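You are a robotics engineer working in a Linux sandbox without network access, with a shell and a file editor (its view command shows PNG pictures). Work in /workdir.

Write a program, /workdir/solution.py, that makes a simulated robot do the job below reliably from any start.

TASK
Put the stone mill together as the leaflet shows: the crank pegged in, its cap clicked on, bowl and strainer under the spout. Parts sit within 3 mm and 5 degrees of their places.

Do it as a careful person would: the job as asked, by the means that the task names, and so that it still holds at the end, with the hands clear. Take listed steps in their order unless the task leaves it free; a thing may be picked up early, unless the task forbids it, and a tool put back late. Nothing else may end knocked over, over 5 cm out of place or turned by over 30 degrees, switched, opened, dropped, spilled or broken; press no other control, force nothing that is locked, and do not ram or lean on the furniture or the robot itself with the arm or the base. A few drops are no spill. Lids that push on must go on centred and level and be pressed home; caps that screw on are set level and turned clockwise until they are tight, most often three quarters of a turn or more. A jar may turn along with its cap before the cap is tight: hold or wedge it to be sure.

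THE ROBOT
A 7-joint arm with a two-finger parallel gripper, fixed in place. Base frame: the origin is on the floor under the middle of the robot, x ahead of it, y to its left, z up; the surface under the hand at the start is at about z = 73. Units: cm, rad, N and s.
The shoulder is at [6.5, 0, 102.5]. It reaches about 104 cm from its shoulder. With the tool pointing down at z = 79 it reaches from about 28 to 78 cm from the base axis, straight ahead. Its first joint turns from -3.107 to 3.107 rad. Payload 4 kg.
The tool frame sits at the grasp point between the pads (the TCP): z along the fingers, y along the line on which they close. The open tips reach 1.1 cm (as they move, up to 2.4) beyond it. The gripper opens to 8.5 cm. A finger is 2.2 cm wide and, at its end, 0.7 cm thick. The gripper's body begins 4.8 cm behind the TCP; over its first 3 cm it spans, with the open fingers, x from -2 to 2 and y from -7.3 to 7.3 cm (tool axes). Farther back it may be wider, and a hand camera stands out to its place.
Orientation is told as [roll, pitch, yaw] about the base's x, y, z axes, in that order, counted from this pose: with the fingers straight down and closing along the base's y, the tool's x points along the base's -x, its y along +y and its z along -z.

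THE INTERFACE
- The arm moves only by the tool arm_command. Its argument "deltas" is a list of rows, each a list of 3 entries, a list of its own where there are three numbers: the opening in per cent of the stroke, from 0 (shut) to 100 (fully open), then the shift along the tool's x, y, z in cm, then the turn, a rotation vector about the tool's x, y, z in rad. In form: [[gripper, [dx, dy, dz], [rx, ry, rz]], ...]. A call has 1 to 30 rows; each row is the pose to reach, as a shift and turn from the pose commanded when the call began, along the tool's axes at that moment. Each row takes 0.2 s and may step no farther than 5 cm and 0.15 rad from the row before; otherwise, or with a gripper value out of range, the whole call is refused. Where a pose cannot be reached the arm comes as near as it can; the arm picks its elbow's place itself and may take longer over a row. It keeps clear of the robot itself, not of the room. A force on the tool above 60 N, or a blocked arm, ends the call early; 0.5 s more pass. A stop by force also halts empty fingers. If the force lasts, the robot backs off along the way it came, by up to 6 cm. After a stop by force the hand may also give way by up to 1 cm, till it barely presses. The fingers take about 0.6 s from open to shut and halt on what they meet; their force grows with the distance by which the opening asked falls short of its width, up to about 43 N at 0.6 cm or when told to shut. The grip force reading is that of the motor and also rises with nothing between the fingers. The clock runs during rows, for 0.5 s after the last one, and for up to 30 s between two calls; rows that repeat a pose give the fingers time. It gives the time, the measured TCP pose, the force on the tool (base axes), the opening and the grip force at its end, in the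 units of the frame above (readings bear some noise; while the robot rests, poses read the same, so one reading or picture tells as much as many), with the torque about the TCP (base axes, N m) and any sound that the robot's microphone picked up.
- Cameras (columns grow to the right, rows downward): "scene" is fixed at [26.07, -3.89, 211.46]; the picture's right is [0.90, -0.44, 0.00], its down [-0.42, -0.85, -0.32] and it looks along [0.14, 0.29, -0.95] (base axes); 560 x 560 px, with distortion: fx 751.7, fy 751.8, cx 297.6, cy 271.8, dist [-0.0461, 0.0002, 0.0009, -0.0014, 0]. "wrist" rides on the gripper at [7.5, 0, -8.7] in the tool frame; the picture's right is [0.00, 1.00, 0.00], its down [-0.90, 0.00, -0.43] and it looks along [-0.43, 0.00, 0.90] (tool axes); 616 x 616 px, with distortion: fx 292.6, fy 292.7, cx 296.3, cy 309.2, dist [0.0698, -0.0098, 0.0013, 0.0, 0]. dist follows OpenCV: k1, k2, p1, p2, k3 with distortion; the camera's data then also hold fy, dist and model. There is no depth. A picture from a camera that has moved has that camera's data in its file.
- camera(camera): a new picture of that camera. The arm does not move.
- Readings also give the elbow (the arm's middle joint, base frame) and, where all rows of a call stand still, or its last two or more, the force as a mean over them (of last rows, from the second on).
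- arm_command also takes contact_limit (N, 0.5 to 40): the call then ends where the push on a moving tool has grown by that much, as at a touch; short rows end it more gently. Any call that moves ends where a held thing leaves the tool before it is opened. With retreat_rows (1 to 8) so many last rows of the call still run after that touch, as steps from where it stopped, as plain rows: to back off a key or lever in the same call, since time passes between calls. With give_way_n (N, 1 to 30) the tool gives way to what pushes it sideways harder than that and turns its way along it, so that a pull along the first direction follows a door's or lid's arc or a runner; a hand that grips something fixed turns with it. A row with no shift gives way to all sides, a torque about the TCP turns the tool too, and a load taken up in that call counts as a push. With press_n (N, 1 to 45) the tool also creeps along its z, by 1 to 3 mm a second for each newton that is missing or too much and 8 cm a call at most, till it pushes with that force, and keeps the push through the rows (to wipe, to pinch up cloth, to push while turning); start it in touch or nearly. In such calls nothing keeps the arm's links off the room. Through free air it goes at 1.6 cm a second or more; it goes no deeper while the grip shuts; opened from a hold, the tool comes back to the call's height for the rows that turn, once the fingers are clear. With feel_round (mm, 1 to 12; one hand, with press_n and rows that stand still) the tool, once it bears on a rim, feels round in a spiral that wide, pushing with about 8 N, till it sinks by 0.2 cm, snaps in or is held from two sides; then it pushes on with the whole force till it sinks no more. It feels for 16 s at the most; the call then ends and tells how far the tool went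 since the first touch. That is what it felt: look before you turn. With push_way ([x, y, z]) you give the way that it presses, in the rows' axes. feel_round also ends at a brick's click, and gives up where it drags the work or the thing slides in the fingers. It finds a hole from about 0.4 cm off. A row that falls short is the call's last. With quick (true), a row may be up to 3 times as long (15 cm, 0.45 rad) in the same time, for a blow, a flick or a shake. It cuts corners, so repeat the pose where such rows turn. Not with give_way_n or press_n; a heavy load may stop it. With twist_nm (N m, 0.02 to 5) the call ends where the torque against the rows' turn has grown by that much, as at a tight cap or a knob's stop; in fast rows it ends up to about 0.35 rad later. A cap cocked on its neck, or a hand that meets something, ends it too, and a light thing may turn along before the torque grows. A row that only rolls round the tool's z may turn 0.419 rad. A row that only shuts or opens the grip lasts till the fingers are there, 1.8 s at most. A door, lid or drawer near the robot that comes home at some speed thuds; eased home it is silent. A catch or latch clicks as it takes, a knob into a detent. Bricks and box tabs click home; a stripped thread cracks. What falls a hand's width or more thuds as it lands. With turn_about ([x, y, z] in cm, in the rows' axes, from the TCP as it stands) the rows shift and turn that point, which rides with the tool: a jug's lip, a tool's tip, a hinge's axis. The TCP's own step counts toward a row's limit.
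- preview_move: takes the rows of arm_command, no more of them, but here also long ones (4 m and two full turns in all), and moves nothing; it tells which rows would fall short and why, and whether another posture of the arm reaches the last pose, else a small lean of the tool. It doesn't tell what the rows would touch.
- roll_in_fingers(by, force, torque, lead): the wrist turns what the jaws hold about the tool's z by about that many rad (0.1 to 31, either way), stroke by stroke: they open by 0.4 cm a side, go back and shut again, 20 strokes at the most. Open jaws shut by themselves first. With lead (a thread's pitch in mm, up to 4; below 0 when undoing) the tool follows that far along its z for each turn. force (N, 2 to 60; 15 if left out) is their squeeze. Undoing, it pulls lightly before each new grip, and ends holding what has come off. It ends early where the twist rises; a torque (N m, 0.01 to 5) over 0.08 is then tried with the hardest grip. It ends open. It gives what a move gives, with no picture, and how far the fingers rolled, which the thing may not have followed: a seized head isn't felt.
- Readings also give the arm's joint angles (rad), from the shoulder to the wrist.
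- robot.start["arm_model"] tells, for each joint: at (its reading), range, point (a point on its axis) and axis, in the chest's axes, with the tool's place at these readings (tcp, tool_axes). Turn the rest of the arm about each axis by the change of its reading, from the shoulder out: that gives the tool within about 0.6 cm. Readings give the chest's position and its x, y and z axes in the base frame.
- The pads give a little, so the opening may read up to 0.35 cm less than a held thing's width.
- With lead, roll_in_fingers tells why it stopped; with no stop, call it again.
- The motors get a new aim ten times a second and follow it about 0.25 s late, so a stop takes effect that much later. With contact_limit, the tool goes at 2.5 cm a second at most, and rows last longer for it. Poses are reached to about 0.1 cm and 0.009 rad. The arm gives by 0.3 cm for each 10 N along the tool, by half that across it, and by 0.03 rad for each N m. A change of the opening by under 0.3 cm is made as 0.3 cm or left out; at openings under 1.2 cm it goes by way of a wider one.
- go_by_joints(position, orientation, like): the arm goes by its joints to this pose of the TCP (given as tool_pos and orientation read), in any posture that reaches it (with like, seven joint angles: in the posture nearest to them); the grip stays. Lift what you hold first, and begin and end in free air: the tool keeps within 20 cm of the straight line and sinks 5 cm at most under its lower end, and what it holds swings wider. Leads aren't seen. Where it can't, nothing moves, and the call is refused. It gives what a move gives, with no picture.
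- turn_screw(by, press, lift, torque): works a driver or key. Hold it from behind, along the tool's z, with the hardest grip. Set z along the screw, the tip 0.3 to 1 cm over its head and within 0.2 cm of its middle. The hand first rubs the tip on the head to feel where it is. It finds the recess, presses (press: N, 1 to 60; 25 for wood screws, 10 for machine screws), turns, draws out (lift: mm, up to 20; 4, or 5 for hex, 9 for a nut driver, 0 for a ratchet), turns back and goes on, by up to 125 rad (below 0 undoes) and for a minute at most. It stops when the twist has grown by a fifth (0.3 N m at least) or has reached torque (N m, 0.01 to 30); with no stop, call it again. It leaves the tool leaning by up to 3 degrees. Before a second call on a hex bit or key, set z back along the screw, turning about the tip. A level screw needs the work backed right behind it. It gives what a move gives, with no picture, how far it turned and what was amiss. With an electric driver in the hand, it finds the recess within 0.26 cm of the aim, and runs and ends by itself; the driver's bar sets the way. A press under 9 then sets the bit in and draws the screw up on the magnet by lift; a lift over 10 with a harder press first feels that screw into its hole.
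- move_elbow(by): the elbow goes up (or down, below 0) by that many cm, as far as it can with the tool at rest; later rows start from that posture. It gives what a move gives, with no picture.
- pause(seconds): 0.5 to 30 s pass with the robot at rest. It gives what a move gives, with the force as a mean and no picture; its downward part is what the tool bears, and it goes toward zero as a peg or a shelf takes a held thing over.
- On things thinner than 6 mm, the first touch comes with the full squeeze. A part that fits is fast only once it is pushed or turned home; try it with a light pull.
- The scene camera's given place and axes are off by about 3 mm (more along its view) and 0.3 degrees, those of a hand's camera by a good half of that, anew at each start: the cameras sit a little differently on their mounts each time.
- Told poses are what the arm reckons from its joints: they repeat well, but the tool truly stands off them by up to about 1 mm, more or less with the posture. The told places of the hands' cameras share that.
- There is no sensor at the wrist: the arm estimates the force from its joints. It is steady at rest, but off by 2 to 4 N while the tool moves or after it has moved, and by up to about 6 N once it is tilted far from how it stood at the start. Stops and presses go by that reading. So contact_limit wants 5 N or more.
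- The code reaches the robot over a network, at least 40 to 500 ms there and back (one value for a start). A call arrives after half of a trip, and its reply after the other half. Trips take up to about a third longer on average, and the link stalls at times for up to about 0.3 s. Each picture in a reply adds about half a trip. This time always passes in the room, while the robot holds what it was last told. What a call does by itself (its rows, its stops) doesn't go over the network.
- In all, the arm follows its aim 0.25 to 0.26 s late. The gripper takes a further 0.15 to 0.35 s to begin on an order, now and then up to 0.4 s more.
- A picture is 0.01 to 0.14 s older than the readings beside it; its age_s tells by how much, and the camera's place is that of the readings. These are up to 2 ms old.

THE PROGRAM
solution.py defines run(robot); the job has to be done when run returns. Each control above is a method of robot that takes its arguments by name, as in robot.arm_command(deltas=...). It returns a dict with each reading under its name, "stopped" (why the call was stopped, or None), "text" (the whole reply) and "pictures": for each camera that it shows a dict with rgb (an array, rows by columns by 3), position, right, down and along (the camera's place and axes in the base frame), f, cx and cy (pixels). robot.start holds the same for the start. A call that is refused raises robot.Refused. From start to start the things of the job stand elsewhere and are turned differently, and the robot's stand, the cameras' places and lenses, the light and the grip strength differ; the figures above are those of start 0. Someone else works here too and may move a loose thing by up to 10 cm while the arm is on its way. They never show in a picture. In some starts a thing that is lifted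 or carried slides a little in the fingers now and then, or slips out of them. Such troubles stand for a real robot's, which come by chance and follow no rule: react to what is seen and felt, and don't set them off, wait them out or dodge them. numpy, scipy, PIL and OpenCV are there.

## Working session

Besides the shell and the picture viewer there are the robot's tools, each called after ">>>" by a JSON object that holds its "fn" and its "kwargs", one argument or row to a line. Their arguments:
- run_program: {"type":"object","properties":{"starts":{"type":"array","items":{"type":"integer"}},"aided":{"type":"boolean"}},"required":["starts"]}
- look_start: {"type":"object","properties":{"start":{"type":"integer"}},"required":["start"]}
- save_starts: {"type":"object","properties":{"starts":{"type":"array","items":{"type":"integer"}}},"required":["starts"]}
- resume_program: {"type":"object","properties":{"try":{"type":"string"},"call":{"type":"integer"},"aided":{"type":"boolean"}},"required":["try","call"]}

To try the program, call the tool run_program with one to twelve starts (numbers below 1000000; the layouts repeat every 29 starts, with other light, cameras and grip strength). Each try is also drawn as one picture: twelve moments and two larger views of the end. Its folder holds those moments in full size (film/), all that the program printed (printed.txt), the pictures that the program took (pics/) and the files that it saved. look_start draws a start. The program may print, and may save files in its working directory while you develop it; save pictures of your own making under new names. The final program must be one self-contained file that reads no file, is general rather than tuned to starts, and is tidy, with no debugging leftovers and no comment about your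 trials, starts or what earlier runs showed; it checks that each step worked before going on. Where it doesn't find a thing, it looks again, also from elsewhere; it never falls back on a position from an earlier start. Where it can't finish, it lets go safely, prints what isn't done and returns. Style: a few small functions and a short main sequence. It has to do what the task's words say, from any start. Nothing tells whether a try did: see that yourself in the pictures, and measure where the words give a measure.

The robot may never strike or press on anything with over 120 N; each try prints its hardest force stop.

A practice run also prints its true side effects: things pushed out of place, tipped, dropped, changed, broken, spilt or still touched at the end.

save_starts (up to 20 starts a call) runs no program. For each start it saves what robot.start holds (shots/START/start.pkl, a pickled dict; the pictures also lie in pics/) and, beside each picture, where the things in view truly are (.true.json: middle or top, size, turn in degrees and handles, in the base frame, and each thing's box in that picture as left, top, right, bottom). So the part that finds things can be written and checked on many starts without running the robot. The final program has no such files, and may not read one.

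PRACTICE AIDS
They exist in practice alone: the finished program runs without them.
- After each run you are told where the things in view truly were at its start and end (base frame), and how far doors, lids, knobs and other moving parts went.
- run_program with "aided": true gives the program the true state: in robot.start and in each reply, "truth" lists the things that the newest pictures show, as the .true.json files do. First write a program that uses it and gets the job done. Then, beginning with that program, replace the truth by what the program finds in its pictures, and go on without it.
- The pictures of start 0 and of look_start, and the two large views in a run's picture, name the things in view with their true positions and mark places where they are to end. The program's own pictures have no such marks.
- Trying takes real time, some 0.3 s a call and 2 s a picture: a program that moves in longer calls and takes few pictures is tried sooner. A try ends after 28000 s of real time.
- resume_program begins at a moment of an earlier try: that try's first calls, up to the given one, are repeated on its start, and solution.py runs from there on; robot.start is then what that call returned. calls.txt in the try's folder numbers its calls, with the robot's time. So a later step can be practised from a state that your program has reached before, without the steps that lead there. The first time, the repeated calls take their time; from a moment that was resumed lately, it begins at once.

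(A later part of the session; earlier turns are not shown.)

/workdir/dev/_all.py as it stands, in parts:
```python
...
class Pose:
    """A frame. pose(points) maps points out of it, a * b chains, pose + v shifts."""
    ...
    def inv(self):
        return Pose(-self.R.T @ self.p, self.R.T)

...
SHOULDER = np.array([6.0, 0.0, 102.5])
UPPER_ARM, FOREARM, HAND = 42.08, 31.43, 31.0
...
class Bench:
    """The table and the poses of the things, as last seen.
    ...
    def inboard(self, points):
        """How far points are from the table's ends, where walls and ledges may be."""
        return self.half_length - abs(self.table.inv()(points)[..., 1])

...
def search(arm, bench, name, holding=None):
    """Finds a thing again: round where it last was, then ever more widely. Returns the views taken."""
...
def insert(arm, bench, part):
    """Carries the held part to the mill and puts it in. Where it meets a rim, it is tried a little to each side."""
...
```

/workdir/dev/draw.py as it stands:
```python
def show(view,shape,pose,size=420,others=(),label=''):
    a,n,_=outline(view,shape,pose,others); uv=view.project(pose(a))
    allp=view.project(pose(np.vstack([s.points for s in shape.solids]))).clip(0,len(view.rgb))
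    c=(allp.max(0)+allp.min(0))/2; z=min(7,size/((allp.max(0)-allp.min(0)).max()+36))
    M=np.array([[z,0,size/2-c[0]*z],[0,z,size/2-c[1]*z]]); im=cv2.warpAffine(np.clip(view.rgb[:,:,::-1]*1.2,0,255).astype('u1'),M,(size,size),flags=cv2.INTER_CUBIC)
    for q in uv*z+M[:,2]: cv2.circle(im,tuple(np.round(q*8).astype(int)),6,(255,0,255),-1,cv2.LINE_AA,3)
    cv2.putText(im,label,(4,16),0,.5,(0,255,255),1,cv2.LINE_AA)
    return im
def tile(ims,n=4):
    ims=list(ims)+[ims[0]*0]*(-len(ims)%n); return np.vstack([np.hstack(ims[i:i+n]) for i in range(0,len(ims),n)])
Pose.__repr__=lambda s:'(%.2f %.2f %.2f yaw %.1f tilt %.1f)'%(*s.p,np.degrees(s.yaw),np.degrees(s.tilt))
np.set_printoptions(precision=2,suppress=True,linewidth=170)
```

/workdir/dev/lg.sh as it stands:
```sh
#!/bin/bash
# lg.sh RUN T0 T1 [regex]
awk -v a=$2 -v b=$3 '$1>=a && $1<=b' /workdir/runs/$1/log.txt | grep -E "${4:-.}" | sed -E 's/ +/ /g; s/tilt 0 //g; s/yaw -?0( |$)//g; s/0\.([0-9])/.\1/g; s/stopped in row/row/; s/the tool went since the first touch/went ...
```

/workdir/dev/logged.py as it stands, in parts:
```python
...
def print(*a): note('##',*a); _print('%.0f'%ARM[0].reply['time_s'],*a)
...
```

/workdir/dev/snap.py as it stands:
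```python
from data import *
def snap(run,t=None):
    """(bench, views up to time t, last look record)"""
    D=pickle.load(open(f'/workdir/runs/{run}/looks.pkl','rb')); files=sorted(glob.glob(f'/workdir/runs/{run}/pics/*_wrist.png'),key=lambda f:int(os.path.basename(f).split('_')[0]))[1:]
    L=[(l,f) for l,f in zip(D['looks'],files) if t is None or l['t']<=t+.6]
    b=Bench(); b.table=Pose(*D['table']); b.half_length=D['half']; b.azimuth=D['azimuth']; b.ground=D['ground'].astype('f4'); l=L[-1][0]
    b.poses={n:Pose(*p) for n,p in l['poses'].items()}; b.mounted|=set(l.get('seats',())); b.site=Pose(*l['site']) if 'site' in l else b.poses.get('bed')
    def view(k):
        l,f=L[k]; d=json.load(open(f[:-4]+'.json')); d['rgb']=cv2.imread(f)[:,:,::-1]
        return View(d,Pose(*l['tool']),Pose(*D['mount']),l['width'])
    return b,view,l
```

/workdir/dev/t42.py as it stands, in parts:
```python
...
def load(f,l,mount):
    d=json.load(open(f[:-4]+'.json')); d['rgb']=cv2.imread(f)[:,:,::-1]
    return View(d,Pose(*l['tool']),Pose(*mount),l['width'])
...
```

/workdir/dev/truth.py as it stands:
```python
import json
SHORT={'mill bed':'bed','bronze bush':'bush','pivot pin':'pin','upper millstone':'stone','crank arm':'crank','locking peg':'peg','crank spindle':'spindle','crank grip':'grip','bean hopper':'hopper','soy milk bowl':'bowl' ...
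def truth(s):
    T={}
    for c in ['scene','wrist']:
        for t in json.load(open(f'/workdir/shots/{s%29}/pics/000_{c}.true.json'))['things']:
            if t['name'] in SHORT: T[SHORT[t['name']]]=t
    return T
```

```bash
cd /workdir && cat dev/env.py; cat > dev/t43.py <<'E'
import sys,glob,re,pickle,numpy as np
sys.path.insert(0,'/workdir/dev')
from env import *
np.set_printoptions(precision=2,suppress=True)
for d in sorted(glob.glob('/workdir/runs/0[34]*_start*')):
    try: D=pickle.load(open(d+'/looks.pkl','rb'))
    except Exception: continue
    b=Bench(); b.table=Pose(*D['table']); b.half_length=D['half']
    rows=[]
    for l in open(d+'/trace.txt'):
        m=re.search(r' q \[(.*)\]',l)
        if not m: continue
        q=np.array(m.group(1).split(),float); t=float(l.split()[1])
        e=SHOULDER+UPPER_ARM*np.array([np.sin(q[1])*np.cos(q[0]),np.sin(q[1])*np.sin(q[0]),np.cos(q[1])])
        rows.append((b.inboard(e),e[2],t,q[2],q[0],q[1]))
    r=np.array(rows); k=r[:,0].argmin()
    print(d[-12:],'table yaw %.2f'%b.table.yaw,'sh inb %.1f'%b.inboard(SHOULDER),'side %+.0f'%np.sign(b.table.inv()(SHOULDER)[1]),'min',r[k],'q3 range',r[:,3].min(),r[:,3].max(), 'lowest',r[:,1].min().round(0))
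E
python3 dev/t43.py
```

```text
import glob,sys,pickle,os,time,json
sys.path.insert(0,'/workdir/dev')
exec(compile(''.join(open(f).read() for f in sorted(glob.glob('/workdir/src/*.py')))+open('/workdir/dev/draw.py').read(),'/workdir/dev/_all.py','exec'))
open('/workdir/dev/_all.py','w').write(''.join(open(f).read() for f in sorted(glob.glob('/workdir/src/*.py')))+open('/workdir/dev/draw.py').read())
from truth import truth
/030_start53 table yaw 0.79 sh inb 50.5 side -1 min [  23.77  103.38 1267.7     1.25    2.34    1.55] q3 range -1.02 1.26 lowest 103.0
/031_start55 table yaw 0.79 sh inb 50.0 side -1 min [ 29.04 123.8  609.5   -0.09   0.17   1.04] q3 range -0.73 0.63 lowest 117.0
/031_start56 table yaw 0.78 sh inb 49.7 side -1 min [ 23.79 127.32 589.8   -0.38  -0.09   0.94] q3 range -0.6 0.3 lowest 118.0
/031_start57 table yaw 0.79 sh inb 54.4 side -1 min [ 25.22 128.33 621.2   -0.44  -0.29   0.91] q3 range -0.66 0.65 lowest 118.0
/031_start59 table yaw 0.79 sh inb 45.0 side -1 min [ 28.21 121.59 561.2   -0.03   0.32   1.1 ] q3 range -0.54 0.46 lowest 116.0
/031_start60 table yaw 0.00 sh inb 53.9 side -1 min [ 33.66 121.59 647.6   -0.26  -0.57   1.1 ] q3 range -1.17 0.45 lowest 117.0
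/031_start61 table yaw 0.78 sh inb 54.6 side -1 min [ 29.37 114.56 766.1   -0.23   0.1    1.28] q3 range -0.78 0.85 lowest 111.0
/032_start63 table yaw 0.79 sh inb 52.0 side +1 min [ 23.17 101.69 781.1   -2.15  -0.3    1.59] q3 range -2.31 0.23 lowest 101.0
/032_start67 table yaw 0.79 sh inb 45.0 side -1 min [ 27.26 124.16 618.3   -0.37   0.27   1.03] q3 range -0.74 0.75 lowest 116.0
/032_start69 table yaw 0.79 sh inb 44.5 side -1 min [ 25.83 121.96 590.    -0.1    0.26   1.09] q3 range -0.68 0.48 lowest 118.0
/032_start70 table yaw 0.79 sh inb 54.4 side +1 min [ 40.09 124.88 135.8    0.21   1.2    1.01] q3 range -0.49 0.5 lowest 112.0
/032_start95 table yaw 0.00 sh inb 39.2 side -1 min [ 25.39 136.75 568.     0.17  -0.6    0.62] q3 range -0.66 0.59 lowest 121.0
/032_start97 table yaw 0.79 sh inb 48.0 side +1 min [ 34.22 119.3  342.5   -0.01   0.04   1.16] q3 range -1.12 0.55 lowest 119.0
/033_start63 table yaw 0.79 sh inb 52.0 side +1 min [ 37.15 130.59 830.2   -0.14  -0.05   0.84] q3 range -2.23 0.58 lowest 131.0
/034_start71 table yaw 0.79 sh inb 57.9 side +1 min [ 20.97 118.14 230.    -0.02  -0.7    1.19] q3 range -0.87 1.63 lowest 109.0
/034_start72 table yaw 0.79 sh inb 55.3 side -1 min [ 27.49 105.9  577.5    0.99   1.82   1.49] q3 range -0.68 0.99 lowest 106.0
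/034_start73 table yaw 0.79 sh inb 50.0 side -1 min [ 36.   115.77 390.8   -0.3    1.54   1.25] q3 range -1.67 0.69 lowest 96.0
/034_start74 table yaw 0.79 sh inb 44.5 side -1 min [ 20.97 134.14 890.    -0.36  -0.23   0.72] q3 range -0.75 0.76 lowest 118.0
/034_start75 table yaw 0.79 sh inb 44.5 side -1 min [ 20.48 130.27 814.9   -0.47  -0.08   0.85] q3 range -0.74 0.76 lowest 112.0
/034_start76 table yaw 0.79 sh inb 40.1 side -1 min [ 30.19 130.9  294.9    0.94   2.06   0.83] q3 range -0.18 0.94 lowest 127.0
/034_start77 table yaw 0.79 sh inb 45.0 side -1 min [ 36.14 130.27  90.1    0.08   0.5    0.85] q3 range -0.18 0.61 lowest 116.0
/034_start78 table yaw 0.79 sh inb 45.0 side -1 min [ 31.33 113.76 246.1    0.55   1.55   1.3 ] q3 range -0.25 0.58 lowest 109.0
/037_start78 table yaw 0.79 sh inb 45.0 side -1 min [ 17.46 105.9  317.5    1.06   2.34   1.49] q3 range -0.36 1.06 lowest 106.0
/038_start79 table yaw 0.79 sh inb 50.0 side -1 min [ 26.61 123.44 821.    -0.81   0.09   1.05] q3 range -1.11 0.63 lowest 115.0
/038_start80 table yaw 0.79 sh inb 50.0 side -1 min [ 28.45 128.33 657.8   -0.42   0.08   0.91] q3 range -0.52 0.38 lowest 116.0
/038_start81 table yaw 0.79 sh inb 45.0 side -1 min [ 26.54 127.99 546.9    0.01   0.2    0.92] q3 range -0.53 0.46 lowest 115.0
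/038_start82 table yaw 0.79 sh inb 50.0 side -1 min [ 23.3  134.68   0.     1.39   2.18  -0.7 ] q3 range -0.36 1.39 lowest 112.0
/038_start83 table yaw 0.79 sh inb 54.4 side -1 min [ 33.55 119.69 616.5    0.06   0.21   1.15] q3 range -1.4 0.47 lowest 120.0
/038_start84 table yaw 0.79 sh inb 50.0 side -1 min [ 29.29 124.52 767.3   -0.11   0.17   1.02] q3 range -0.42 0.55 lowest 114.0
/038_start85 table yaw 0.79 sh inb 50.0 side -1 min [ 23.71 126.98 653.2   -0.37  -0.09   0.95] q3 range -0.53 0.34 lowest 118.0
/038_start86 table yaw 0.78 sh inb 51.0 side +1 min [ 26.65 128.66 720.7   -0.35  -0.24   0.9 ] q3 range -0.63 0.66 lowest 119.0
/038_start87 table yaw 0.79 sh inb 50.5 side -1 min [ 30.68 125.94 584.1   -0.49   0.19   0.98] q3 range -0.53 0.56 lowest 117.0
/038_start91 table yaw 0.79 sh inb 54.9 side -1 min [ 30.72 128.66 599.8   -0.19  -0.04   0.9 ] q3 range -0.45 0.43 lowest 116.0
/038_start93 table yaw 0.79 sh inb 55.4 side -1 min [ 31.9  128.66 631.5   -0.07  -0.01   0.9 ] q3 range -0.27 0.68 lowest 116.0
/038_start94 table yaw 0.79 sh inb 54.9 side -1 min [ 32.28 125.94 576.8   -0.53   0.08   0.98] q3 range -0.53 0.55 lowest 117.0
041_start112 table yaw 0.79 sh inb 54.9 side -1 min [ 34.04 119.69 914.3    0.04   0.21   1.15] q3 range -0.51 0.42 lowest 120.0
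041_start113 table yaw 0.79 sh inb 50.0 side -1 min [ 29.42 124.88 557.9   -0.09   0.17   1.01] q3 range -0.43 0.58 lowest 117.0
041_start114 table yaw 0.79 sh inb 50.0 side -1 min [ 24.34 127.32 646.3   -0.35  -0.07   0.94] q3 range -0.98 0.32 lowest 118.0
041_start115 table yaw 0.79 sh inb 54.4 side -1 min [ 25.38 128.33 693.6   -0.41  -0.28   0.91] q3 range -0.57 0.42 lowest 117.0
041_start116 table yaw 0.79 sh inb 50.0 side -1 min [ 31.65 126.98 650.3   -0.48   0.22   0.95] q3 range -0.55 0.55 lowest 117.0
041_start117 table yaw 0.79 sh inb 45.0 side -1 min [  7.48 100.43 552.4   -1.23  -0.32   1.62] q3 range -1.23 0.75 lowest 100.0
041_start118 table yaw 0.00 sh inb 53.9 side -1 min [ 30.76 120.07 832.6   -0.56  -0.65   1.14] q3 range -0.64 0.29 lowest 115.0
041_start119 table yaw 0.79 sh inb 54.9 side -1 min [ 32.9  128.33 732.8   -0.06   0.06   0.91] q3 range -0.63 0.67 lowest 116.0
041_start120 table yaw 0.79 sh inb 54.9 side -1 min [ 30.72 128.66 641.1   -0.19  -0.04   0.9 ] q3 range -1.49 0.46 lowest 115.0
041_start121 table yaw 0.79 sh inb 58.4 side +1 min [ 29.78 129.95 668.2   -0.94  -0.45   0.86] q3 range -0.94 0.63 lowest 117.0
041_start122 table yaw 0.79 sh inb 54.9 side -1 min [ 29.86 128.33 535.    -0.18  -0.07   0.91] q3 range -1.09 0.69 lowest 116.0
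041_start123 table yaw 0.79 sh inb 55.4 side -1 min [ 28.36 134.68   0.     1.49   2.31  -0.7 ] q3 range -0.61 1.49 lowest 117.0
```

```bash
cd /workdir && awk '$2>480 && $2<640' runs/041_start117/trace.txt | sed -E 's/ +/ /g; s/T \[[^]]*\]//' | cut -c1-220; dev/lg.sh 041_start117 480 640; grep -n -E "^ *(1[89][0-9]|2[0-2][0-9]) " runs/041_start117/calls.txt | head -5
```

```text
142 481.8 [37.33 32.62 78.27] F [0.6 0.8 0.8]  w 1.56 q [ 0.07 0.9 -0.5 1.83 -0.42 0.64 0.1 ]
143 488.1 [37.88 33.08 80.03] F [0.3 3. 0.9]  w 1.56 ['the upper arm leant on something, up to 89 N', 'hardest press of base, trunk or arm so far: 88 N', 'stopped in row 19: the arm was blocked'] q [-0.16 1.19 -0.82 1.61
144 491.5 [38.04 33.43 80.57] F [-0.1 2.4 0.1]  w 1.56 ['the upper arm leant on something, up to 74 N', 'hardest press of base, trunk or arm so far: 88 N', 'stopped in row 6: the arm was blocked (upper arm on something o
145 492.9 [38.04 33.43 80.56] F [-0.3 2.5 0.1]  w 2.91 ['hardest press of base, trunk or arm so far: 88 N'] q [-0.15 1.21 -0.81 1.56 -0.16 0.98 1.48]
146 494.3 [38.08 33.41 85.57] F [ 0. 2.6 -0.4]  w 2.91 ['hardest press of base, trunk or arm so far: 88 N'] q [-0.17 1.12 -0.84 1.57 -0.19 1.04 1.43]
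147 495.9 [38.04 33.43 85.55] F [-0.3 2.4 -0.2]  w 8.52 ['hardest press of base, trunk or arm so far: 88 N'] q [-0.17 1.12 -0.84 1.57 -0.19 1.03 1.43]
148 502.5 [31.77 19.96 98.67] F [ 2. 1.3 -0.3]  w 8.52 ['hardest press of base, trunk or arm so far: 88 N'] q [-0.3 -0.22 -0.75 2.3 -0.42 0.61 0.49]
149 504.4 [31.77 19.98 98.69] F [ 1.8 0.5 -0.3]  w 8.52 ['out of reach, approached as far as the arm can: row 1', 'hardest press of base, trunk or arm so far: 88 N'] q [ 0.26 -0.16 -0.32 2.31 -0.17 0.56 0.21]
150 507.3 [35.87 33.17 98.68] F [ 0.9 0.1 -1.4]  w 8.52 ['hardest press of base, trunk or arm so far: 88 N'] q [ 0.41 0.16 -0.48 2.01 0.17 0.56 -0.17]
151 510.2 [23.36 27.56 98.66] F [ 1.5 1. -1.3]  w 8.52 ['hardest press of base, trunk or arm so far: 88 N'] q [ 0.42 -0.17 -0.48 2.3 -0.23 0.56 0.27]
152 519.7 [44.52 33.94 98.7 ] F [ 0.1 0.2 -1.9]  w 8.52 ['hardest press of base, trunk or arm so far: 88 N'] q [ 0.4 0.3 -0.41 1.83 0.25 0.6 -0.21]
153 522.5 [48.07 47.32 98.7 ] F [-0.4 -1. -1.4]  w 8.52 ['hardest press of base, trunk or arm so far: 88 N'] q [ 0.61 0.56 -0.39 1.42 0.32 0.78 -0.24]
154 525.5 [35.06 42.23 98.69] F [ 2.5 0.6 -1.1]  w 8.52 ['hardest press of base, trunk or arm so far: 88 N'] q [ 0.6 0.31 -0.47 1.83 0.27 0.6 -0.24]
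155 534.2 [34.22 36.36 88.61] F [1.8 0.8 0.3]  w 8.52 ['hardest press of base, trunk or arm so far: 88 N'] q [ 0.7 0.72 -0.56 1.51 0.53 1.27 0.4 ]
156 539.0 [34.26 36.34 79.6 ] F [1.1 0.6 1.2]  w 8.52 ['hardest press of base, trunk or arm so far: 88 N'] q [ 0.74 0.85 -0.49 1.59 0.61 1.07 0.31]
157 541.4 [34.29 36.32 79.65] F [ 1. -0.2 -0.4]  w 3.12 ['hardest press of base, trunk or arm so far: 88 N'] q [ 0.73 0.85 -0.49 1.59 0.61 1.07 0.32]
158 544.2 [34.2 36.47 75.68] F [ 1.9 -1.5 0.4]  w 3.12 ['hardest press of base, trunk or arm so far: 88 N'] q [ 0.76 0.92 -0.46 1.6 0.64 1. 0.28]
159 545.2 [34.28 36.33 75.7 ] F [ 2. -0.9 -0.3]  w 1.56 ['hardest press of base, trunk or arm so far: 88 N'] q [ 0.75 0.92 -0.46 1.6 0.64 1. 0.28]
160 546.2 [34.27 36.34 75.7 ] F [ 2. -1. -0.2]  w 1.56 ['hardest press of base, trunk or arm so far: 88 N'] q [ 0.75 0.92 -0.46 1.6 0.64 1. 0.28]
161 552.4 [38.23 32.81 79.25] F [-1. 3.1 1.8]  w 1.56 ['the upper arm leant on something, up to 14 N', 'hardest press of base, trunk or arm so far: 88 N'] q [-0.32 1.62 -1.23 1.44 0.29 1.14 1.78]
162 554.3 [38.25 32.72 79.28] F [-1.1 3.3 0.7]  w 1.56 ['hardest press of base, trunk or arm so far: 88 N'] q [-0.2 1.38 -0.82 1.45 -0.2 1.13 2.18]
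163 556.9 [38.08 32.96 78.48] F [0.3 2.8 1.4]  w 1.56 ['hardest press of base, trunk or arm so far: 88 N'] q [-0.11 1.18 -0.75 1.58 -0.13 0.92 2.07]
164 559.5 [38.11 32.91 77.71] F [0.3 2.4 3.2]  w 1.56 ['hardest press of base, trunk or arm so far: 88 N'] q [-0.1 1.19 -0.75 1.58 -0.13 0.92 2.07]
165 560.8 [38.08 32.9 77.68] F [0.3 2.4 0.9]  w 2.91 ['hardest press of base, trunk or arm so far: 88 N'] q [-0.1 1.19 -0.75 1.58 -0.13 0.92 2.07]
166 562.3 [38.07 32.87 82.62] F [-1. 2.4 0.4]  w 2.91 ['hardest press of base, trunk or arm so far: 88 N'] q [-0.12 1.09 -0.79 1.59 -0.15 0.98 2.02]
167 564.3 [38.07 32.87 82.61] F [-1. 2.4 0.4]  w 8.52 ['hardest press of base, trunk or arm so far: 88 N'] q [-0.12 1.09 -0.79 1.59 -0.15 0.98 2.02]
168 571.4 [37.06 34.05 88.81] F [2.3 0.1 0.2]  w 8.52 ['hardest press of base, trunk or arm so far: 88 N'] q [ 0.8 0.53 -0.04 1.7 0.03 0.92 -0.07]
169 572.4 [36.94 33.98 88.6 ] F [2.5 0.3 0.2]  w 8.52 ['hardest press of base, trunk or arm so far: 88 N'] q [ 0.8 0.53 -0.04 1.71 0.03 0.91 -0.07]
170 576.4 [36.99 34. 82.12] F [1.9 0.4 0.7]  w 8.52 ['hardest press of base, trunk or arm so far: 88 N'] q [ 0.8 0.64 -0.04 1.77 0.03 0.74 -0.07]
171 585.2 [34.77 36.05 88.76] F [ 1.7 -1.4 0.4]  w 8.52 ['hardest press of base, trunk or arm so far: 88 N'] q [ 1.64 0.79 0.64 1.58 0.2 1.11 -1.99]
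172 586.7 [34.8 36.07 88.8 ] F [ 1.5 -1.2 -0.7]  w 8.52 ['out of reach, approached as far as the arm can: row 1', 'hardest press of base, trunk or arm so far: 88 N'] q [ 1.48 0.74 0.35 1.57 0.39 1.16 -2.16]
173 591.7 [34.79 35.99 79.49] F [ 2.4 -1.5 -0.4]  w 8.52 ['hardest press of base, trunk or arm so far: 88 N'] q [ 1.48 0.91 0.36 1.61 0.38 0.98 -2.26]
174 593.8 [34.77 35.99 79.49] F [ 2.6 -1.4 -0.3]  w 3.15 ['hardest press of base, trunk or arm so far: 88 N'] q [ 1.48 0.91 0.36 1.62 0.38 0.98 -2.26]
175 596.6 [34.8 36.02 75.54] F [ 1.6 -2.9 4.9]  w 3.15 ['hardest press of base, trunk or arm so far: 88 N'] q [ 1.48 0.98 0.35 1.62 0.37 0.9 -2.29]
176 598.0 [34.76 36.08 75.62] F [ 0.9 -2.1 5.9]  w 1.56 ['hardest press of base, trunk or arm so far: 88 N'] q [ 1.47 0.98 0.34 1.62 0.39 0.91 -2.3 ]
177 599.0 [34.76 36.08 75.62] F [ 1. -2.2 6.1]  w 1.56 ['hardest press of base, trunk or arm so far: 88 N'] q [ 1.47 0.98 0.34 1.62 0.39 0.91 -2.3 ]
178 603.8 [38.13 32.86 79.62] F [-0.5 2.2 0.8]  w 1.56 ['hardest press of base, trunk or arm so far: 88 N'] q [ 0.03 1.01 -0.54 1.63 -0.34 0.93 -0.94]
179 605.2 [38.14 32.9 78.68] F [0.6 1.4 1.2]  w 1.56 ['hardest press of base, trunk or arm so far: 88 N'] q [ 0.03 1.04 -0.54 1.63 -0.34 0.91 -0.93]
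180 607.6 [38.08 32.84 78.3 ] F [0.2 1.8 2.2]  w 1.56 ['hardest press of base, trunk or arm so far: 88 N', 'stopped in row 9: contact'] q [ 0.02 1.05 -0.54 1.62 -0.34 0.91 -0.92]
181 609.2 [38.08 32.85 78.3 ] F [0.1 1.8 1.2]  w 2.97 ['hardest press of base, trunk or arm so far: 88 N'] q [ 0.02 1.05 -0.54 1.62 -0.34 0.91 -0.92]
182 610.7 [38.05 32.81 83.27] F [ 0.3 0.9 -0.3]  w 2.97 ['hardest press of base, trunk or arm so far: 88 N'] q [ 0.02 0.95 -0.55 1.63 -0.36 0.99 -0.96]
183 612.3 [38.07 32.8 83.28] F [ 0.4 1. -0.5]  w 8.52 ['hardest press of base, trunk or arm so far: 88 N'] q [ 0.02 0.95 -0.55 1.62 -0.36 0.99 -0.96]
184 619.0 [37.05 34.01 88.59] F [1.1 0.5 0.6]  w 8.52 ['hardest press of base, trunk or arm so far: 88 N'] q [ 0.43 0.62 -0.62 1.69 0.42 0.97 -0.42]
185 620.5 [37.04 34.03 88.6 ] F [ 1.2 0.1 -0.2]  w 8.52 ['out of reach, approached as far as the arm can: row 1', 'hardest press of base, trunk or arm so far: 88 N'] q [ 0.64 0.55 -0.29 1.7 0.18 0.92 -0.21]
186 624.5 [37.02 34.01 82.08] F [0.5 0.7 2.3]  w 8.52 ['hardest press of base, trunk or arm so far: 88 N'] q [ 0.66 0.65 -0.26 1.77 0.23 0.75 -0.24]
187 626.7 [37.04 34.02 82.12] F [0.7 0.5 2.2]  w 3.21 ['hardest press of base, trunk or arm so far: 88 N'] q [ 0.66 0.65 -0.26 1.77 0.23 0.75 -0.24]
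188 629.2 [36.91 33.95 78.63] F [0.2 0.9 2.1]  w 3.21 ['hardest press of base, trunk or arm so far: 88 N'] q [ 0.68 0.72 -0.23 1.79 0.25 0.66 -0.27]
189 630.2 [36.91 33.94 78.63] F [0.3 0.6 1.6]  w 1.56 ['hardest press of base, trunk or arm so far: 88 N'] q [ 0.68 0.72 -0.23 1.79 0.25 0.66 -0.26]
190 631.2 [36.91 33.94 78.63] F [0.4 0.9 1.5]  w 1.56 ['hardest press of base, trunk or arm so far: 88 N'] q [ 0.68 0.72 -0.23 1.79 0.25 0.66 -0.26]
191 633.0 [36.85 33.99 81.19] F [ 1.4 -0.4 -1.3]  w 1.56 ['hardest press of base, trunk or arm so far: 88 N'] q [ 0.67 0.67 -0.25 1.78 0.23 0.72 -0.25]
192 637.0 [43.56 54.68 97.89] F [ 1.5 -0.1 0.3]  w 1.56 ['hardest press of base, trunk or arm so far: 88 N'] q [ 0.91 1. -0.26 0.48 0.22 1.67 -0.11]
193 639.8 [43.61 54.68 96.44] F [ 1.7 -0.5 -1.3]  w 1.56 ['hardest press of base, trunk or arm so far: 88 N'] q [ 0.9 1. -0.26 0.53 0.22 1.63 -0.12]
 488 ! ['the upper arm leant on something, up to 89 N', 'hardest press of base, trunk or arm so far: 88 N', 'row 19: the arm was blocked'] F [.3 3. .9] z 8.0 w 1.56
 488 ## peg: the arm was stopped on its way
 492 ! ['the upper arm leant on something, up to 74 N', 'hardest press of base, trunk or arm so far: 88 N', 'row 6: the arm was blocked (upper arm on something outside)'] F [-.1 2.4 .1] z 8.6 w 1.56
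 493 ! ['hardest press of base, trunk or arm so far: 88 N'] F [-.3 2.5 .1] z 8.6 w 2.91
 494 ! ['hardest press of base, trunk or arm so far: 88 N'] F [ 0. 2.6 -.4] z 85.6 w 2.91
 496 ! ['hardest press of base, trunk or arm so far: 88 N'] F [-.3 2.4 -.2] z 85.5 w 8.52
 502 ! ['hardest press of base, trunk or arm so far: 88 N'] F [ 2. 1.3 -.3] z 98.7 w 8.52
 504 ! ['out of reach, approached as far as the arm can: row 1', 'hardest press of base, trunk or arm so far: 88 N'] F [ 1.8 .5 -.3] z 98.7 w 8.52
 504 elbow [-.3 -.22 -.75 2.3 -.42 .61 .49] [ .26 -.16 -.32 2.31 -.17 .56 .21] [0. .02 .02]
 507 ! ['hardest press of base, trunk or arm so far: 88 N'] F [ .9 .1 -1.4] z 98.7 w 8.52
 510 ! ['hardest press of base, trunk or arm so far: 88 N'] F [ 1.5 1. -1.3] z 98.7 w 8.52
 510 detect peg (35.18 32.41 73.41 yaw 103.6 tilt 82.0) 1.00 err [-.02 -.03 0. ] tilt 82
 510 in_place peg .02 misfit [.63 .15 0. ] err [ 8.84 2.05 16.42] tilt 82 bed s.67 err [-.04 .05 .05] yaw -1 | stone s.91 err [-.07 -0. .04] 
 520 ! ['hardest press of base, trunk or arm so far: 88 N'] F [ .1 .2 -1.9] z 98.7 w 8.52
 522 ! ['hardest press of base, trunk or arm so far: 88 N'] F [-.4 -1. -1.4] z 98.7 w 8.52
 526 ! ['hardest press of base, trunk or arm so far: 88 N'] F [ 2.5 .6 -1.1] z 98.7 w 8.52
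 526 in_place crank .95 misfit [-.01 .02 0. ] err [-.06 .01 .11] tilt 1 bed s.92 err [-.03 .04 .11] | stone s.92 err [-.05 0. .1 ] 
 526 reviewed; to do ['peg', 'spindle', 'grip'] set()
 526 plan peg 3.20 lean 14 w 1.58 target (37.00 34.00 73.00 yaw -45.0 tilt .0) shift None q [ .6 .31 -.47 1.83 .27 .6 -.24]
 534 ! ['hardest press of base, trunk or arm so far: 88 N'] F [1.8 .8 .3] z 88.6 w 8.52
 539 ! ['hardest press of base, trunk or arm so far: 88 N'] F [1.1 .6 1.2] z 79.6 w 8.52
 539 hover peg (35.19 32.45 73.42 yaw -76.7 tilt 82.2) 1.00 moved .06 err [.01 .01 .01] tilt 82
 541 ! ['hardest press of base, trunk or arm so far: 88 N'] F [ 1. -.2 -.4] z 79.7 w 3.12
 544 ! ['hardest press of base, trunk or arm so far: 88 N'] F [ 1.9 -1.5 .4] z 75.7 w 3.12
 545 ! ['hardest press of base, trunk or arm so far: 88 N'] F [ 2. -.9 -.3] z 75.7 w 1.56
 546 ! ['hardest press of base, trunk or arm so far: 88 N'] F [ 2. -1. -.2] z 75.7 w 1.56
 546 took peg w 1.56 short .00
 552 ! ['the upper arm leant on something, up to 14 N', 'hardest press of base, trunk or arm so far: 88 N'] F [-1. 3.1 1.8] z 79.2 w 1.56
 554 ! ['hardest press of base, trunk or arm so far: 88 N'] F [-1.1 3.3 .7] z 79.3 w 1.56
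 554 elbow [-.32 1.62 -1.23 1.44 .29 1.14 1.78] [-.2 1.38 -.82 1.45 -.2 1.13 2.18] [ .02 -.09 .03]
 554 held peg s.62 slid [.03 0. .27] [ 0. 17.5 0. ] misfit [-12.36 21.24 .31] err [-.39 .45 -.02] tilt 0
 557 ! ['hardest press of base, trunk or arm so far: 88 N'] F [.3 2.8 1.4] z 78.5 w 1.56
 560 ! ['hardest press of base, trunk or arm so far: 88 N'] F [.3 2.4 3.2] z 77.7 w 1.56
 561 ! ['hardest press of base, trunk or arm so far: 88 N'] F [.3 2.4 .9] z 77.7 w 2.91
 562 ! ['hardest press of base, trunk or arm so far: 88 N'] F [-1. 2.4 .4] z 82.6 w 2.91
 564 ! ['hardest press of base, trunk or arm so far: 88 N'] F [-1. 2.4 .4] z 82.6 w 8.52
 564 plan peg .32 lean 0 w 1.58 target None shift None q [-.12 1.09 -.79 1.59 -.15 .98 2.02]
 571 ! ['hardest press of base, trunk or arm so far: 88 N'] F [2.3 .1 .2] z 88.8 w 8.52
 572 ! ['hardest press of base, trunk or arm so far: 88 N'] F [2.5 .3 .2] z 88.6 w 8.52
 576 ! ['hardest press of base, trunk or arm so far: 88 N'] F [1.9 .4 .7] z 82.1 w 8.52
 576 hover peg (36.90 34.02 73.00 yaw 45.0 tilt .0) .00 moved .10 err [ .3 -.18 1.44] tilt 82
 576 detect peg (38.13 32.73 73.39 yaw 135.6 tilt 82.1) 1.00 err [ .02 .01 -.02] tilt 82
 576 plan peg 3.16 lean 37 w 1.58 target (37.00 34.00 73.00 yaw -45.0 tilt .0) shift None q [ .8 .64 -.04 1.77 .03 .74 -.07]
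 585 ! ['hardest press of base, trunk or arm so far: 88 N'] F [ 1.7 -1.4 .4] z 88.8 w 8.52
 587 ! ['out of reach, approached as far as the arm can: row 1', 'hardest press of base, trunk or arm so far: 88 N'] F [ 1.5 -1.2 -.7] z 88.8 w 8.52
 587 elbow [ 1.64 .79 .64 1.58 .2 1.11 -1.99] [ 1.48 .74 .35 1.57 .39 1.16 -2.16] [.03 .02 .04]
 592 ! ['hardest press of base, trunk or arm so far: 88 N'] F [ 2.4 -1.5 -.4] z 79.5 w 8.52
 592 hover peg (38.11 32.77 73.36 yaw -44.4 tilt 82.0) .92 moved .05 err [-0. .05 -.04] tilt 82
 594 ! ['hardest press of base, trunk or arm so far: 88 N'] F [ 2.6 -1.4 -.3] z 79.5 w 3.15
 597 ! ['hardest press of base, trunk or arm so far: 88 N'] F [ 1.6 -2.9 4.9] z 75.5 w 3.15
 598 ! ['hardest press of base, trunk or arm so far: 88 N'] F [ .9 -2.1 5.9] z 75.6 w 1.56
 599 ! ['hardest press of base, trunk or arm so far: 88 N'] F [ 1. -2.2 6.1] z 75.6 w 1.56
 599 took peg w 1.56 short .24
 604 ! ['hardest press of base, trunk or arm so far: 88 N'] F [-.5 2.2 .8] z 79.6 w 1.56
 604 held peg s.72 slid [ .21 -.01 .15] [-.1 .4 .1] misfit [-12.99 21.76 .01] err [.04 .05 .06] tilt 0
 605 ! ['hardest press of base, trunk or arm so far: 88 N'] F [.6 1.4 1.2] z 78.7 w 1.56
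 608 ! ['hardest press of base, trunk or arm so far: 88 N', 'row 9: contact'] F [.2 1.8 2.2] z 78.3 w 1.56
 609 ! ['hardest press of base, trunk or arm so far: 88 N'] F [.1 1.8 1.2] z 78.3 w 2.97
 611 ! ['hardest press of base, trunk or arm so far: 88 N'] F [ .3 .9 -.3] z 83.3 w 2.97
 612 ! ['hardest press of base, trunk or arm so far: 88 N'] F [ .4 1. -.5] z 83.3 w 8.52
 612 plan peg .32 lean 0 w 1.58 target None shift None q [ .02 .95 -.55 1.62 -.36 .99 -.96]
 619 ! ['hardest press of base, trunk or arm so far: 88 N'] F [1.1 .5 .6] z 88.6 w 8.52
 620 ! ['out of reach, approached as far as the arm can: row 1', 'hardest press of base, trunk or arm so far: 88 N'] F [ 1.2 .1 -.2] z 88.6 w 8.52
 620 elbow [ .43 .62 -.62 1.69 .42 .97 -.42] [ .64 .55 -.29 1.7 .18 .92 -.21] [-.01 .02 .01]
 624 ! ['hardest press of base, trunk or arm so far: 88 N'] F [.5 .7 2.3] z 82.1 w 8.52
 624 hover peg (36.93 33.97 73.01 yaw 45.1 tilt .2) 1.00 moved .09 err [.02 .07 .05] tilt 0
 627 ! ['hardest press of base, trunk or arm so far: 88 N'] F [.7 .5 2.2] z 82.1 w 3.21
 629 ! ['hardest press of base, trunk or arm so far: 88 N'] F [.2 .9 2.1] z 78.6 w 3.21
 630 ! ['hardest press of base, trunk or arm so far: 88 N'] F [.3 .6 1.6] z 78.6 w 1.56
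 631 ! ['hardest press of base, trunk or arm so far: 88 N'] F [.4 .9 1.5] z 78.6 w 1.56
 631 took peg w 1.56 short .01
 633 ! ['hardest press of base, trunk or arm so far: 88 N'] F [ 1.4 -.4 -1.3] z 81.2 w 1.56
 637 ! ['hardest press of base, trunk or arm so far: 88 N'] F [ 1.5 -.1 .3] z 97.9 w 1.56
 637 held peg s.99 slid [ 0. -0. -0.] [-.1 .3 0. ] misfit [4.88 .09 .01] err [-.01 -.02 .11] tilt 0
 637 mill bed s.89 err [-.03 .08 .1 ] | bed s.89 err [-.02 .08 .12] | stone s.99 err [-.06 .01 .11] 
 640 ! ['hardest press of base, trunk or arm so far: 88 N'] F [ 1.7 -.5 -1.3] z 96.4 w 1.56
 640 held peg s.99 slid [-0. -0. 0.] [-0. .1 0. ] misfit [3.4 .05 .01] err [-.09 -.01 .06] tilt 0
 640 mill bed s.89 err [-.04 .07 .08] | stone s.94 err [-.07 .01 .08] 
180:180 409.4 s arm_command
181:181 409.5 s camera
182:182 412.3 s arm_command
183:183 412.4 s camera
184:184 415.2 s arm_command
```

```bash
cd /workdir && for r in 115 123; do echo == $r; grep -n "plan bowl" runs/041_start$r/log.txt | head -3; T=$(grep "plan bowl" runs/041_start$r/log.txt | head -1 | awk '{print $1}'); W=190 dev/lg.sh 041_start$r $T 3000 | grep -v "mill bed" | head -70; done; cat dev/t41.py
```

```text
== 115
124:  642 plan bowl 0.51 lean 9 w 0.40 target None shift None q [ 0.67  0.68 -0.    1.08  0.    1.39  0.03]
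 642 in_place hopper .87 misfit [.03 .02 0. ] err [-.16 -.06 -.1 ] bed s.74 err [-.23 -.11 -.15] | stone s.81 err [-.22 -.13 -.13] yaw 1
 642 plan bowl .51 lean 9 w .40 target None shift None q [ .67 .68 -0. 1.08 0. 1.39 .03]
 651 hover bowl (71.50 18.38 72.91 yaw -4.6 tilt .6) .86 moved .25 err [-.17 -.03 -.09] tilt 0
 658 took bowl w .55 short -.05
 662 held bowl s.62 slid [-.03 .1 .06] [ 0. -.5 -0. ] misfit [2.47 4.13 .01] err [-.13 -.07 -.14] tilt 1
 664 held bowl s.79 slid [ 0. .01 -.01] [ .1 .3 -0. ] misfit [1.12 2.5 .01] err [-.12 -.04 -.17] tilt 1
 669 ! ['row 10: contact'] F [ .7 -1.3 .9] z 79.1 w .55
 669 held bowl s.83 slid [ .01 .01 -.09] [ .3 -.2 0. ] misfit [.09 .09 .01] err [-.06 -.05 -.09] tilt 0
 669 pushed bowl True left -.03 F [ .7 -1.3 .9]
 674 in_place bowl .92 misfit [-.01 .03 0. ] err [-.12 -.07 -.07] bed s.55 err [-.26 -.15 -.08] 
 674 plan strainer 2.21 lean 10 w 1.60 target None shift None q [ .33 .91 -.02 1.12 -.17 1.12 .07]
 689 hover strainer (59.02 -2.28 72.86 yaw -21.5 tilt .1) .92 moved .18 err [-.19 -.12 -.07] 
 696 took strainer w 1.61 short -.03
 702 held strainer s.83 slid [-.04 -.01 -.03] [-0. .4 0. ] misfit [4.2 4.15 .01] err [-.18 -.11 -.16] tilt 1 
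 704 held strainer s.81 slid [ 0. -0. -0.] [-0. 0. 0.] misfit [2.61 2.51 0. ] err [-.17 -.19 -.13] yaw 1
 712 ! ['row 20: contact'] F [ 1.5 -.2 1.8] z 8.4 w 1.61
 712 held strainer s.78 slid [ .03 -.01 .01] [ 0. -.4 0. ] misfit [.05 .11 .01] err [-.14 -.16 -.17] 
 712 pushed strainer True left .06 F [ 1.5 -.2 1.8]
 716 in_place strainer .91 misfit [.08 .11 0. ] err [-.11 -.11 -.03] yaw 1 bed s.65 err [-.39 -.1 -.1 ] | bowl s.00 err [ .05 -.31 -.09] tilt 0
 730 in_place strainer .84 misfit [-0. .32 .01] err [-.14 -.1 -.17] bed s.83 err [-.22 -.2 -.16] | bowl s.02 err [ .2 -.43 -.15] tilt 0
 730 in_place bowl .02 misfit [.53 .2 0. ] err [-.23 -.3 .38] bed s.84 err [-.22 -.2 -.16] 
 730 in_place hopper .74 misfit [-.06 .01 .01] err [-.15 -.09 -.21] bed s.84 err [-.22 -.2 -.16] | stone s.78 err [-.18 -.16 -.15] 
 730 in_place peg .94 misfit [-0. .08 0. ] err [-.17 -.16 -.11] bed s.84 err [-.22 -.2 -.16] | stone s.79 err [-.18 -.16 -.15] yaw -1
 730 reviewed; to do ['bowl', 'strainer'] {'bowl'}
 750 detect bowl (51.66 39.68 88.44 yaw 179.9 tilt 18.0) .14 err [-9.04 1.48 9.74] tilt 0
 750 in_place bowl .05 misfit [.03 .2 0. ] err [-.26 -.3 -.14] bed s.82 err [-.25 -.22 -.18] 
 772 detect bowl (51.74 39.63 88.42 yaw -179.6 tilt 18.0) .15 err [-8.96 1.43 9.72] tilt 0
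 772 in_place bowl .16 misfit [-.39 .22 0. ] err [-.16 -.08 -.55] bed s.62 err [-.27 -.2 -.18] 
 795 detect bowl (51.73 39.65 88.42 yaw -179.9 tilt 179.9) .18 err [-8.97 1.45 9.72] tilt 0
 795 in_place bowl .12 misfit [.02 .23 0. ] err [-.33 -.26 -.12] bed s.59 err [-.27 -.19 -.16] 
 824 detect bowl (51.73 39.64 88.43 yaw -179.9 tilt 18.0) .18 err [-8.97 1.44 9.73] tilt 0
 824 in_place bowl .12 misfit [-.02 .24 0. ] err [-.36 -.27 -.16] bed s.60 err [-.28 -.19 -.16] 
 824 ## Stopped, as the bowl was not found again. Not done: bowl, strainer.
 824 cpu 158.37
== 123
128:  578 plan bowl 0.70 lean 9 w 0.40 target None shift None q [ 0.64  0.83 -0.05  0.77  0.02  1.55  0.01]
 578 in_place hopper .99 misfit [-.08 .06 0. ] err [ .26 -.02 .19] bed s.90 err [.3 .09 .25] yaw -1 | stone s.71 err [.32 .08 .27] 
 578 plan bowl .70 lean 9 w .40 target None shift None q [ .64 .83 -.05 .77 .02 1.55 .01]
 589 hover bowl (72.45 7.96 72.87 yaw -76.1 tilt .7) .63 moved .34 err [ .07 -.03 -.13] tilt 0
 596 took bowl w .55 short .02
 603 held bowl s.74 slid [ .01 -.01 .8 ] [ .3 -1.5 .1] misfit [1.65 3.68 .02] err [-0. .16 -.23] tilt 1
 605 held bowl s.66 slid [ .01 .01 -.01] [-.1 -.3 0. ] misfit [1.06 2.5 .01] err [ .05 .1 -.2 ] tilt 2
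 610 ! ['row 9: contact'] F [ 1.8 1.1 -.8] z 8.2 w .53
 610 held bowl s.71 slid [ .01 .02 -.03] [-.1 -0. 0. ] misfit [-.15 .06 0. ] err [ .09 .17 -.22] tilt 2
 610 pushed bowl True left -.17 F [ 1.8 1.1 -.8]
 615 in_place bowl .71 misfit [-.25 .14 .01] err [ .17 .02 -.2 ] tilt 6 bed s.71 err [ .17 -.05 .23] yaw -1
 615 plan strainer 1.09 lean 0 w 1.60 target None shift None q [ .26 .8 -.1 1.32 -.09 .96 -.15]
 626 hover strainer (5.17 7.45 73.21 yaw 76.4 tilt .3) .96 moved .48 err [-.18 -.2 .29] 
 634 took strainer w 1.61 short .00
 645 held strainer s.78 slid [ .06 .13 -.04] [-.5 .1 .6] misfit [4.1 4.08 .01] err [.09 .19 .26] tilt 1 yaw -1
 648 held strainer s.81 slid [-0. -0. -0.] [-.2 0. -.1] misfit [2.54 2.46 0. ] err [.02 .28 .28] tilt 1 
 655 ! ['row 18: contact'] F [ 2.4 -.8 -.2] z 81.1 w 1.61
 655 held strainer s.90 slid [-.03 0. -.02] [-.2 .8 -.2] misfit [.46 .16 .02] err [.09 .22 .21] tilt 1 
 655 pushed strainer False left .43 F [ 2.4 -.8 -.2]
 657 held strainer s.82 slid [-.01 -0. .21] [-.2 -2.4 -.2] misfit [3.11 .09 .04] err [-0. .29 .24] tilt 2 
 659 held strainer s.82 slid [-0. -.01 .02] [-.2 -.3 -.2] misfit [2.77 2.46 .01] err [.05 .24 .23] tilt 1 yaw 1
 664 ! ['row 11: contact'] F [ 2.4 -.6 -.9] z 81.8 w 1.61
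 664 held strainer s.94 slid [-.02 -0. -.01] [-.2 .5 -.2] misfit [1.16 .13 .01] err [-.02 .27 .24] tilt 1 yaw 1
 664 pushed strainer False left 1.16 F [ 2.4 -.6 -.9]
 667 held strainer s.83 slid [-.03 .02 .21] [-.4 -2.2 -0. ] misfit [3.1 .24 .04] err [.08 .23 .24] tilt 2 
 669 held strainer s.84 slid [-0. -.01 .04] [-.2 -.6 -.1] misfit [2.83 2.5 .01] err [.03 .22 .3 ] tilt 1 
 670 held strainer s.87 slid [-0. -0. -0.] [-.1 0. -.2] misfit [2.56 2.48 .01] err [.1 .19 .26] tilt 1 yaw 1
 677 ! ['row 15: contact'] F [2.6 1.5 1.2] z 81.3 w 1.61
 677 held strainer s.96 slid [-.03 0. -.02] [-0. .8 0. ] misfit [.66 .16 .02] err [.07 .17 .22] tilt 2 yaw 1
 677 pushed strainer False left .62 F [2.6 1.5 1.2]
 680 held strainer s.89 slid [-.03 0. .18] [-.1 -2.3 -.1] misfit [3.08 .09 .04] err [.04 .25 .22] tilt 2 
 681 held strainer s.86 slid [ .01 -0. .04] [ 0. -.8 -.1] misfit [2.77 2.47 .01] err [.08 .24 .25] tilt 1 yaw 1
 688 ! ['row 15: contact'] F [ 1.5 -.2 2.7] z 81.2 w 1.61
 688 held strainer s.94 slid [-.02 -0. -.02] [-0. .7 0. ] misfit [.62 .16 .01] err [.1 .23 .3 ] tilt 1 yaw 1
 688 pushed strainer False left .61 F [ 1.5 -.2 2.7]
 691 held strainer s.90 slid [-.06 -0. .22] [-.1 -2.4 0. ] misfit [3.1 .18 .04] err [.06 .21 .27] tilt 3 yaw 1
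 693 held strainer s.90 slid [-0. -0. .02] [ 0. -.3 -0. ] misfit [2.74 2.48 .01] err [.11 .18 .21] tilt 2 yaw 1
 699 ! ['row 16: contact'] F [ 2.1 -1.8 1. ] z 81.2 w 1.61
 699 held strainer s.93 slid [-.02 -0. -.01] [.1 .5 .1] misfit [.6 .07 .01] err [.13 .18 .28] tilt 1 yaw 1
 699 pushed strainer False left .58 F [ 2.1 -1.8 1. ]
 702 held strainer s.90 slid [-.03 -.01 .14] [-0. -2. -0.] misfit [3.11 .27 .04] err [.08 .18 .27] tilt 3 
 704 held strainer s.87 slid [.01 0. .04] [ .1 -.9 -.1] misfit [2.81 2.41 .01] err [.12 .22 .31] tilt 2 yaw 1
 706 held strainer s.85 slid [0. 0. 0.] [ .1 -.1 -0. ] misfit [2.51 2.52 0. ] err [.1 .19 .34] tilt 1 yaw 1
 712 ! ['row 13: contact'] F [1.2 .2 .2] z 81.6 w 1.61
 712 held strainer s.92 slid [-.02 0. -.01] [0. .6 0. ] misfit [1.1 .37 .01] err [.14 .17 .3 ] tilt 1 
 712 pushed strainer False left 1.08 F [1.2 .2 .2]
 714 held strainer s.90 slid [-.08 .02 .19] [-.1 -1.9 .2] misfit [3.12 .37 .03] err [.11 .22 .28] tilt 2 yaw 1
 716 held strainer s.88 slid [ .01 -.01 .01] [ 0. -.3 0. ] misfit [2.72 2.55 0. ] err [.12 .15 .24] tilt 1 yaw 1
 718 held strainer s.90 slid [-0. -0. -0.] [0. 0. 0.] misfit [2.61 2.48 .01] err [.15 .19 .31] tilt 1 yaw 1
 725 ! ['row 16: contact'] F [ 2.1 -.4 .3] z 81.1 w 1.61
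 725 held strainer s.91 slid [-.01 -0. -0. ] [.1 .2 .1] misfit [.63 .23 .01] err [.12 .12 .32] tilt 1 
 725 pushed strainer False left .61 F [ 2.1 -.4 .3]
 727 ## strainer: it does not go in
 735 held strainer s.97 slid [-.69 -.03 1.2 ] [ .9 -13.6 .1] misfit [-3.26 17.42 2.03] err [ .02 -.11 .25] tilt 15 yaw 1
 740 ! ['row 6: contact'] F [ 3. -1.3 -.7] z 76.5 w 1.61
 754 detect strainer (66.66 1.92 73.19 yaw 179.6 tilt .2) .93 err [ .16 -.07 .26] 
 754 in_place strainer .03 misfit [-.65 .03 .03] err [-4.54 15.06 3.46] yaw 118 bed s.69 err [ .13 -.05 .31] yaw -1 | bowl s.84 err [ .17 -.1 .33] tilt 0
 766 in_place bowl .93 misfit [-.11 .12 .01] err [ .23 -0. .27] bed s.90 err [ .14 -.02 .36] 
 766 in_place hopper 1.00 misfit [-.07 .04 0. ] err [ .13 -.1 .31] bed s.90 err [ .14 -.02 .36] | stone s.88 err [ .17 -0. .37] yaw -1
 766 in_place peg 1.00 misfit [-.01 .06 0. ] err [ .13 -.03 .41] bed s.90 err [ .13 -.02 .36] | stone s.87 err [ .17 -0. .37] yaw -1
 766 reviewed; to do ['strainer'] set()
 766 plan strainer .30 lean 0 w 1.60 target None shift None q [ .59 .21 -.19 1.92 .08 .58 -.06]
 779 hover strainer (66.68 1.85 73.20 yaw 179.6 tilt .2) .99 moved .08 err [ .18 -.14 .27] 
 786 took strainer w 1.61 short -.00
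 793 held strainer s.86 slid [ .02 .16 -.01] [-.6 -.5 .7] misfit [4.14 4.06 .02] err [-.01 .24 .16] 
 796 held strainer s.81 slid [-0. -0. -.01] [-.2 .1 -.1] misfit [2.63 2.47 .01] err [.04 .24 .29] yaw -1
 803 ! ['row 19: contact'] F [ .8 .9 -.1] z 81.1 w 1.61
 803 held strainer s.91 slid [-.03 -.01 -.02] [-.1 .7 -.2] misfit [.58 .07 .02] err [.05 .22 .23] tilt 1 
 803 pushed strainer False left .54 F [ .8 .9 -.1]
 806 held strainer s.84 slid [-0. -.01 .18] [-.4 -2. -.2] misfit [3.08 .1 .04] err [.05 .23 .2 ] tilt 2 
 807 held strainer s.87 slid [ 0. -0. .03] [-.1 -.4 -.1] misfit [2.8 2.44 .01] err [.08 .24 .25] tilt 1 
from snap import *
data=pickle.load(open('/tmp/bowl_data.pkl','rb')); part=PART['bowl']; res={}
for run,(mount,rows) in data.items():
    d,l,nx=rows[-1]; v=View(d,Pose(*l['tool']),Pose(*mount),l['width']); line=run[-3:]
    b=Bench(); b.poses={n:Pose(*p) for n,p in l['poses'].items()}; b.mounted|=set(l['seats']); b.site=Pose(*l['site'])
    measure_mill(b,[v],'bed'); place=b.place_of(part); T=l['true']; tb=tp(T['bed'],'bed'); t=tb.inv()(T['bowl']['centre'])-[14.7,0,3.65]
    for ts in (.01,.03,.08):
        way=-UP
        slack = [np.r_[move, 0, 0, 0] for move in (0.08 * X, 0.08 * Y, 0.04 * UP, 0.3 * way)]
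        slack += [np.r_[0, 0, 0, turn] for turn in (ts * X, ts * Y, 0.03 * UP)]
        m=first_or_best((judge([v], 'bowl', place + shift, b.solids(without='bowl'), slack) for shift in [0 * way, -0.6 * way, *ring(0.2, 0, count=4)]), CERTAIN)
        b.poses['bowl']=m.pose; e=b.poses['bed'].inv()(m.pose(middle('bowl')))-[14.7,0,3.65]
        line+=' | s%.2f %s e%s'%(m.score,np.array(misfit(b,part)),(e-t)[:2]); res.setdefault(ts,[]).append(np.r_[(e-t)[:2],misfit(b,part)])
    print(line.replace('0.','.'),'true',t[:2],T['bowl']['tilt'])
for k,r in res.items(): r=np.array(r); print(k,r.mean(0),r.std(0))
```

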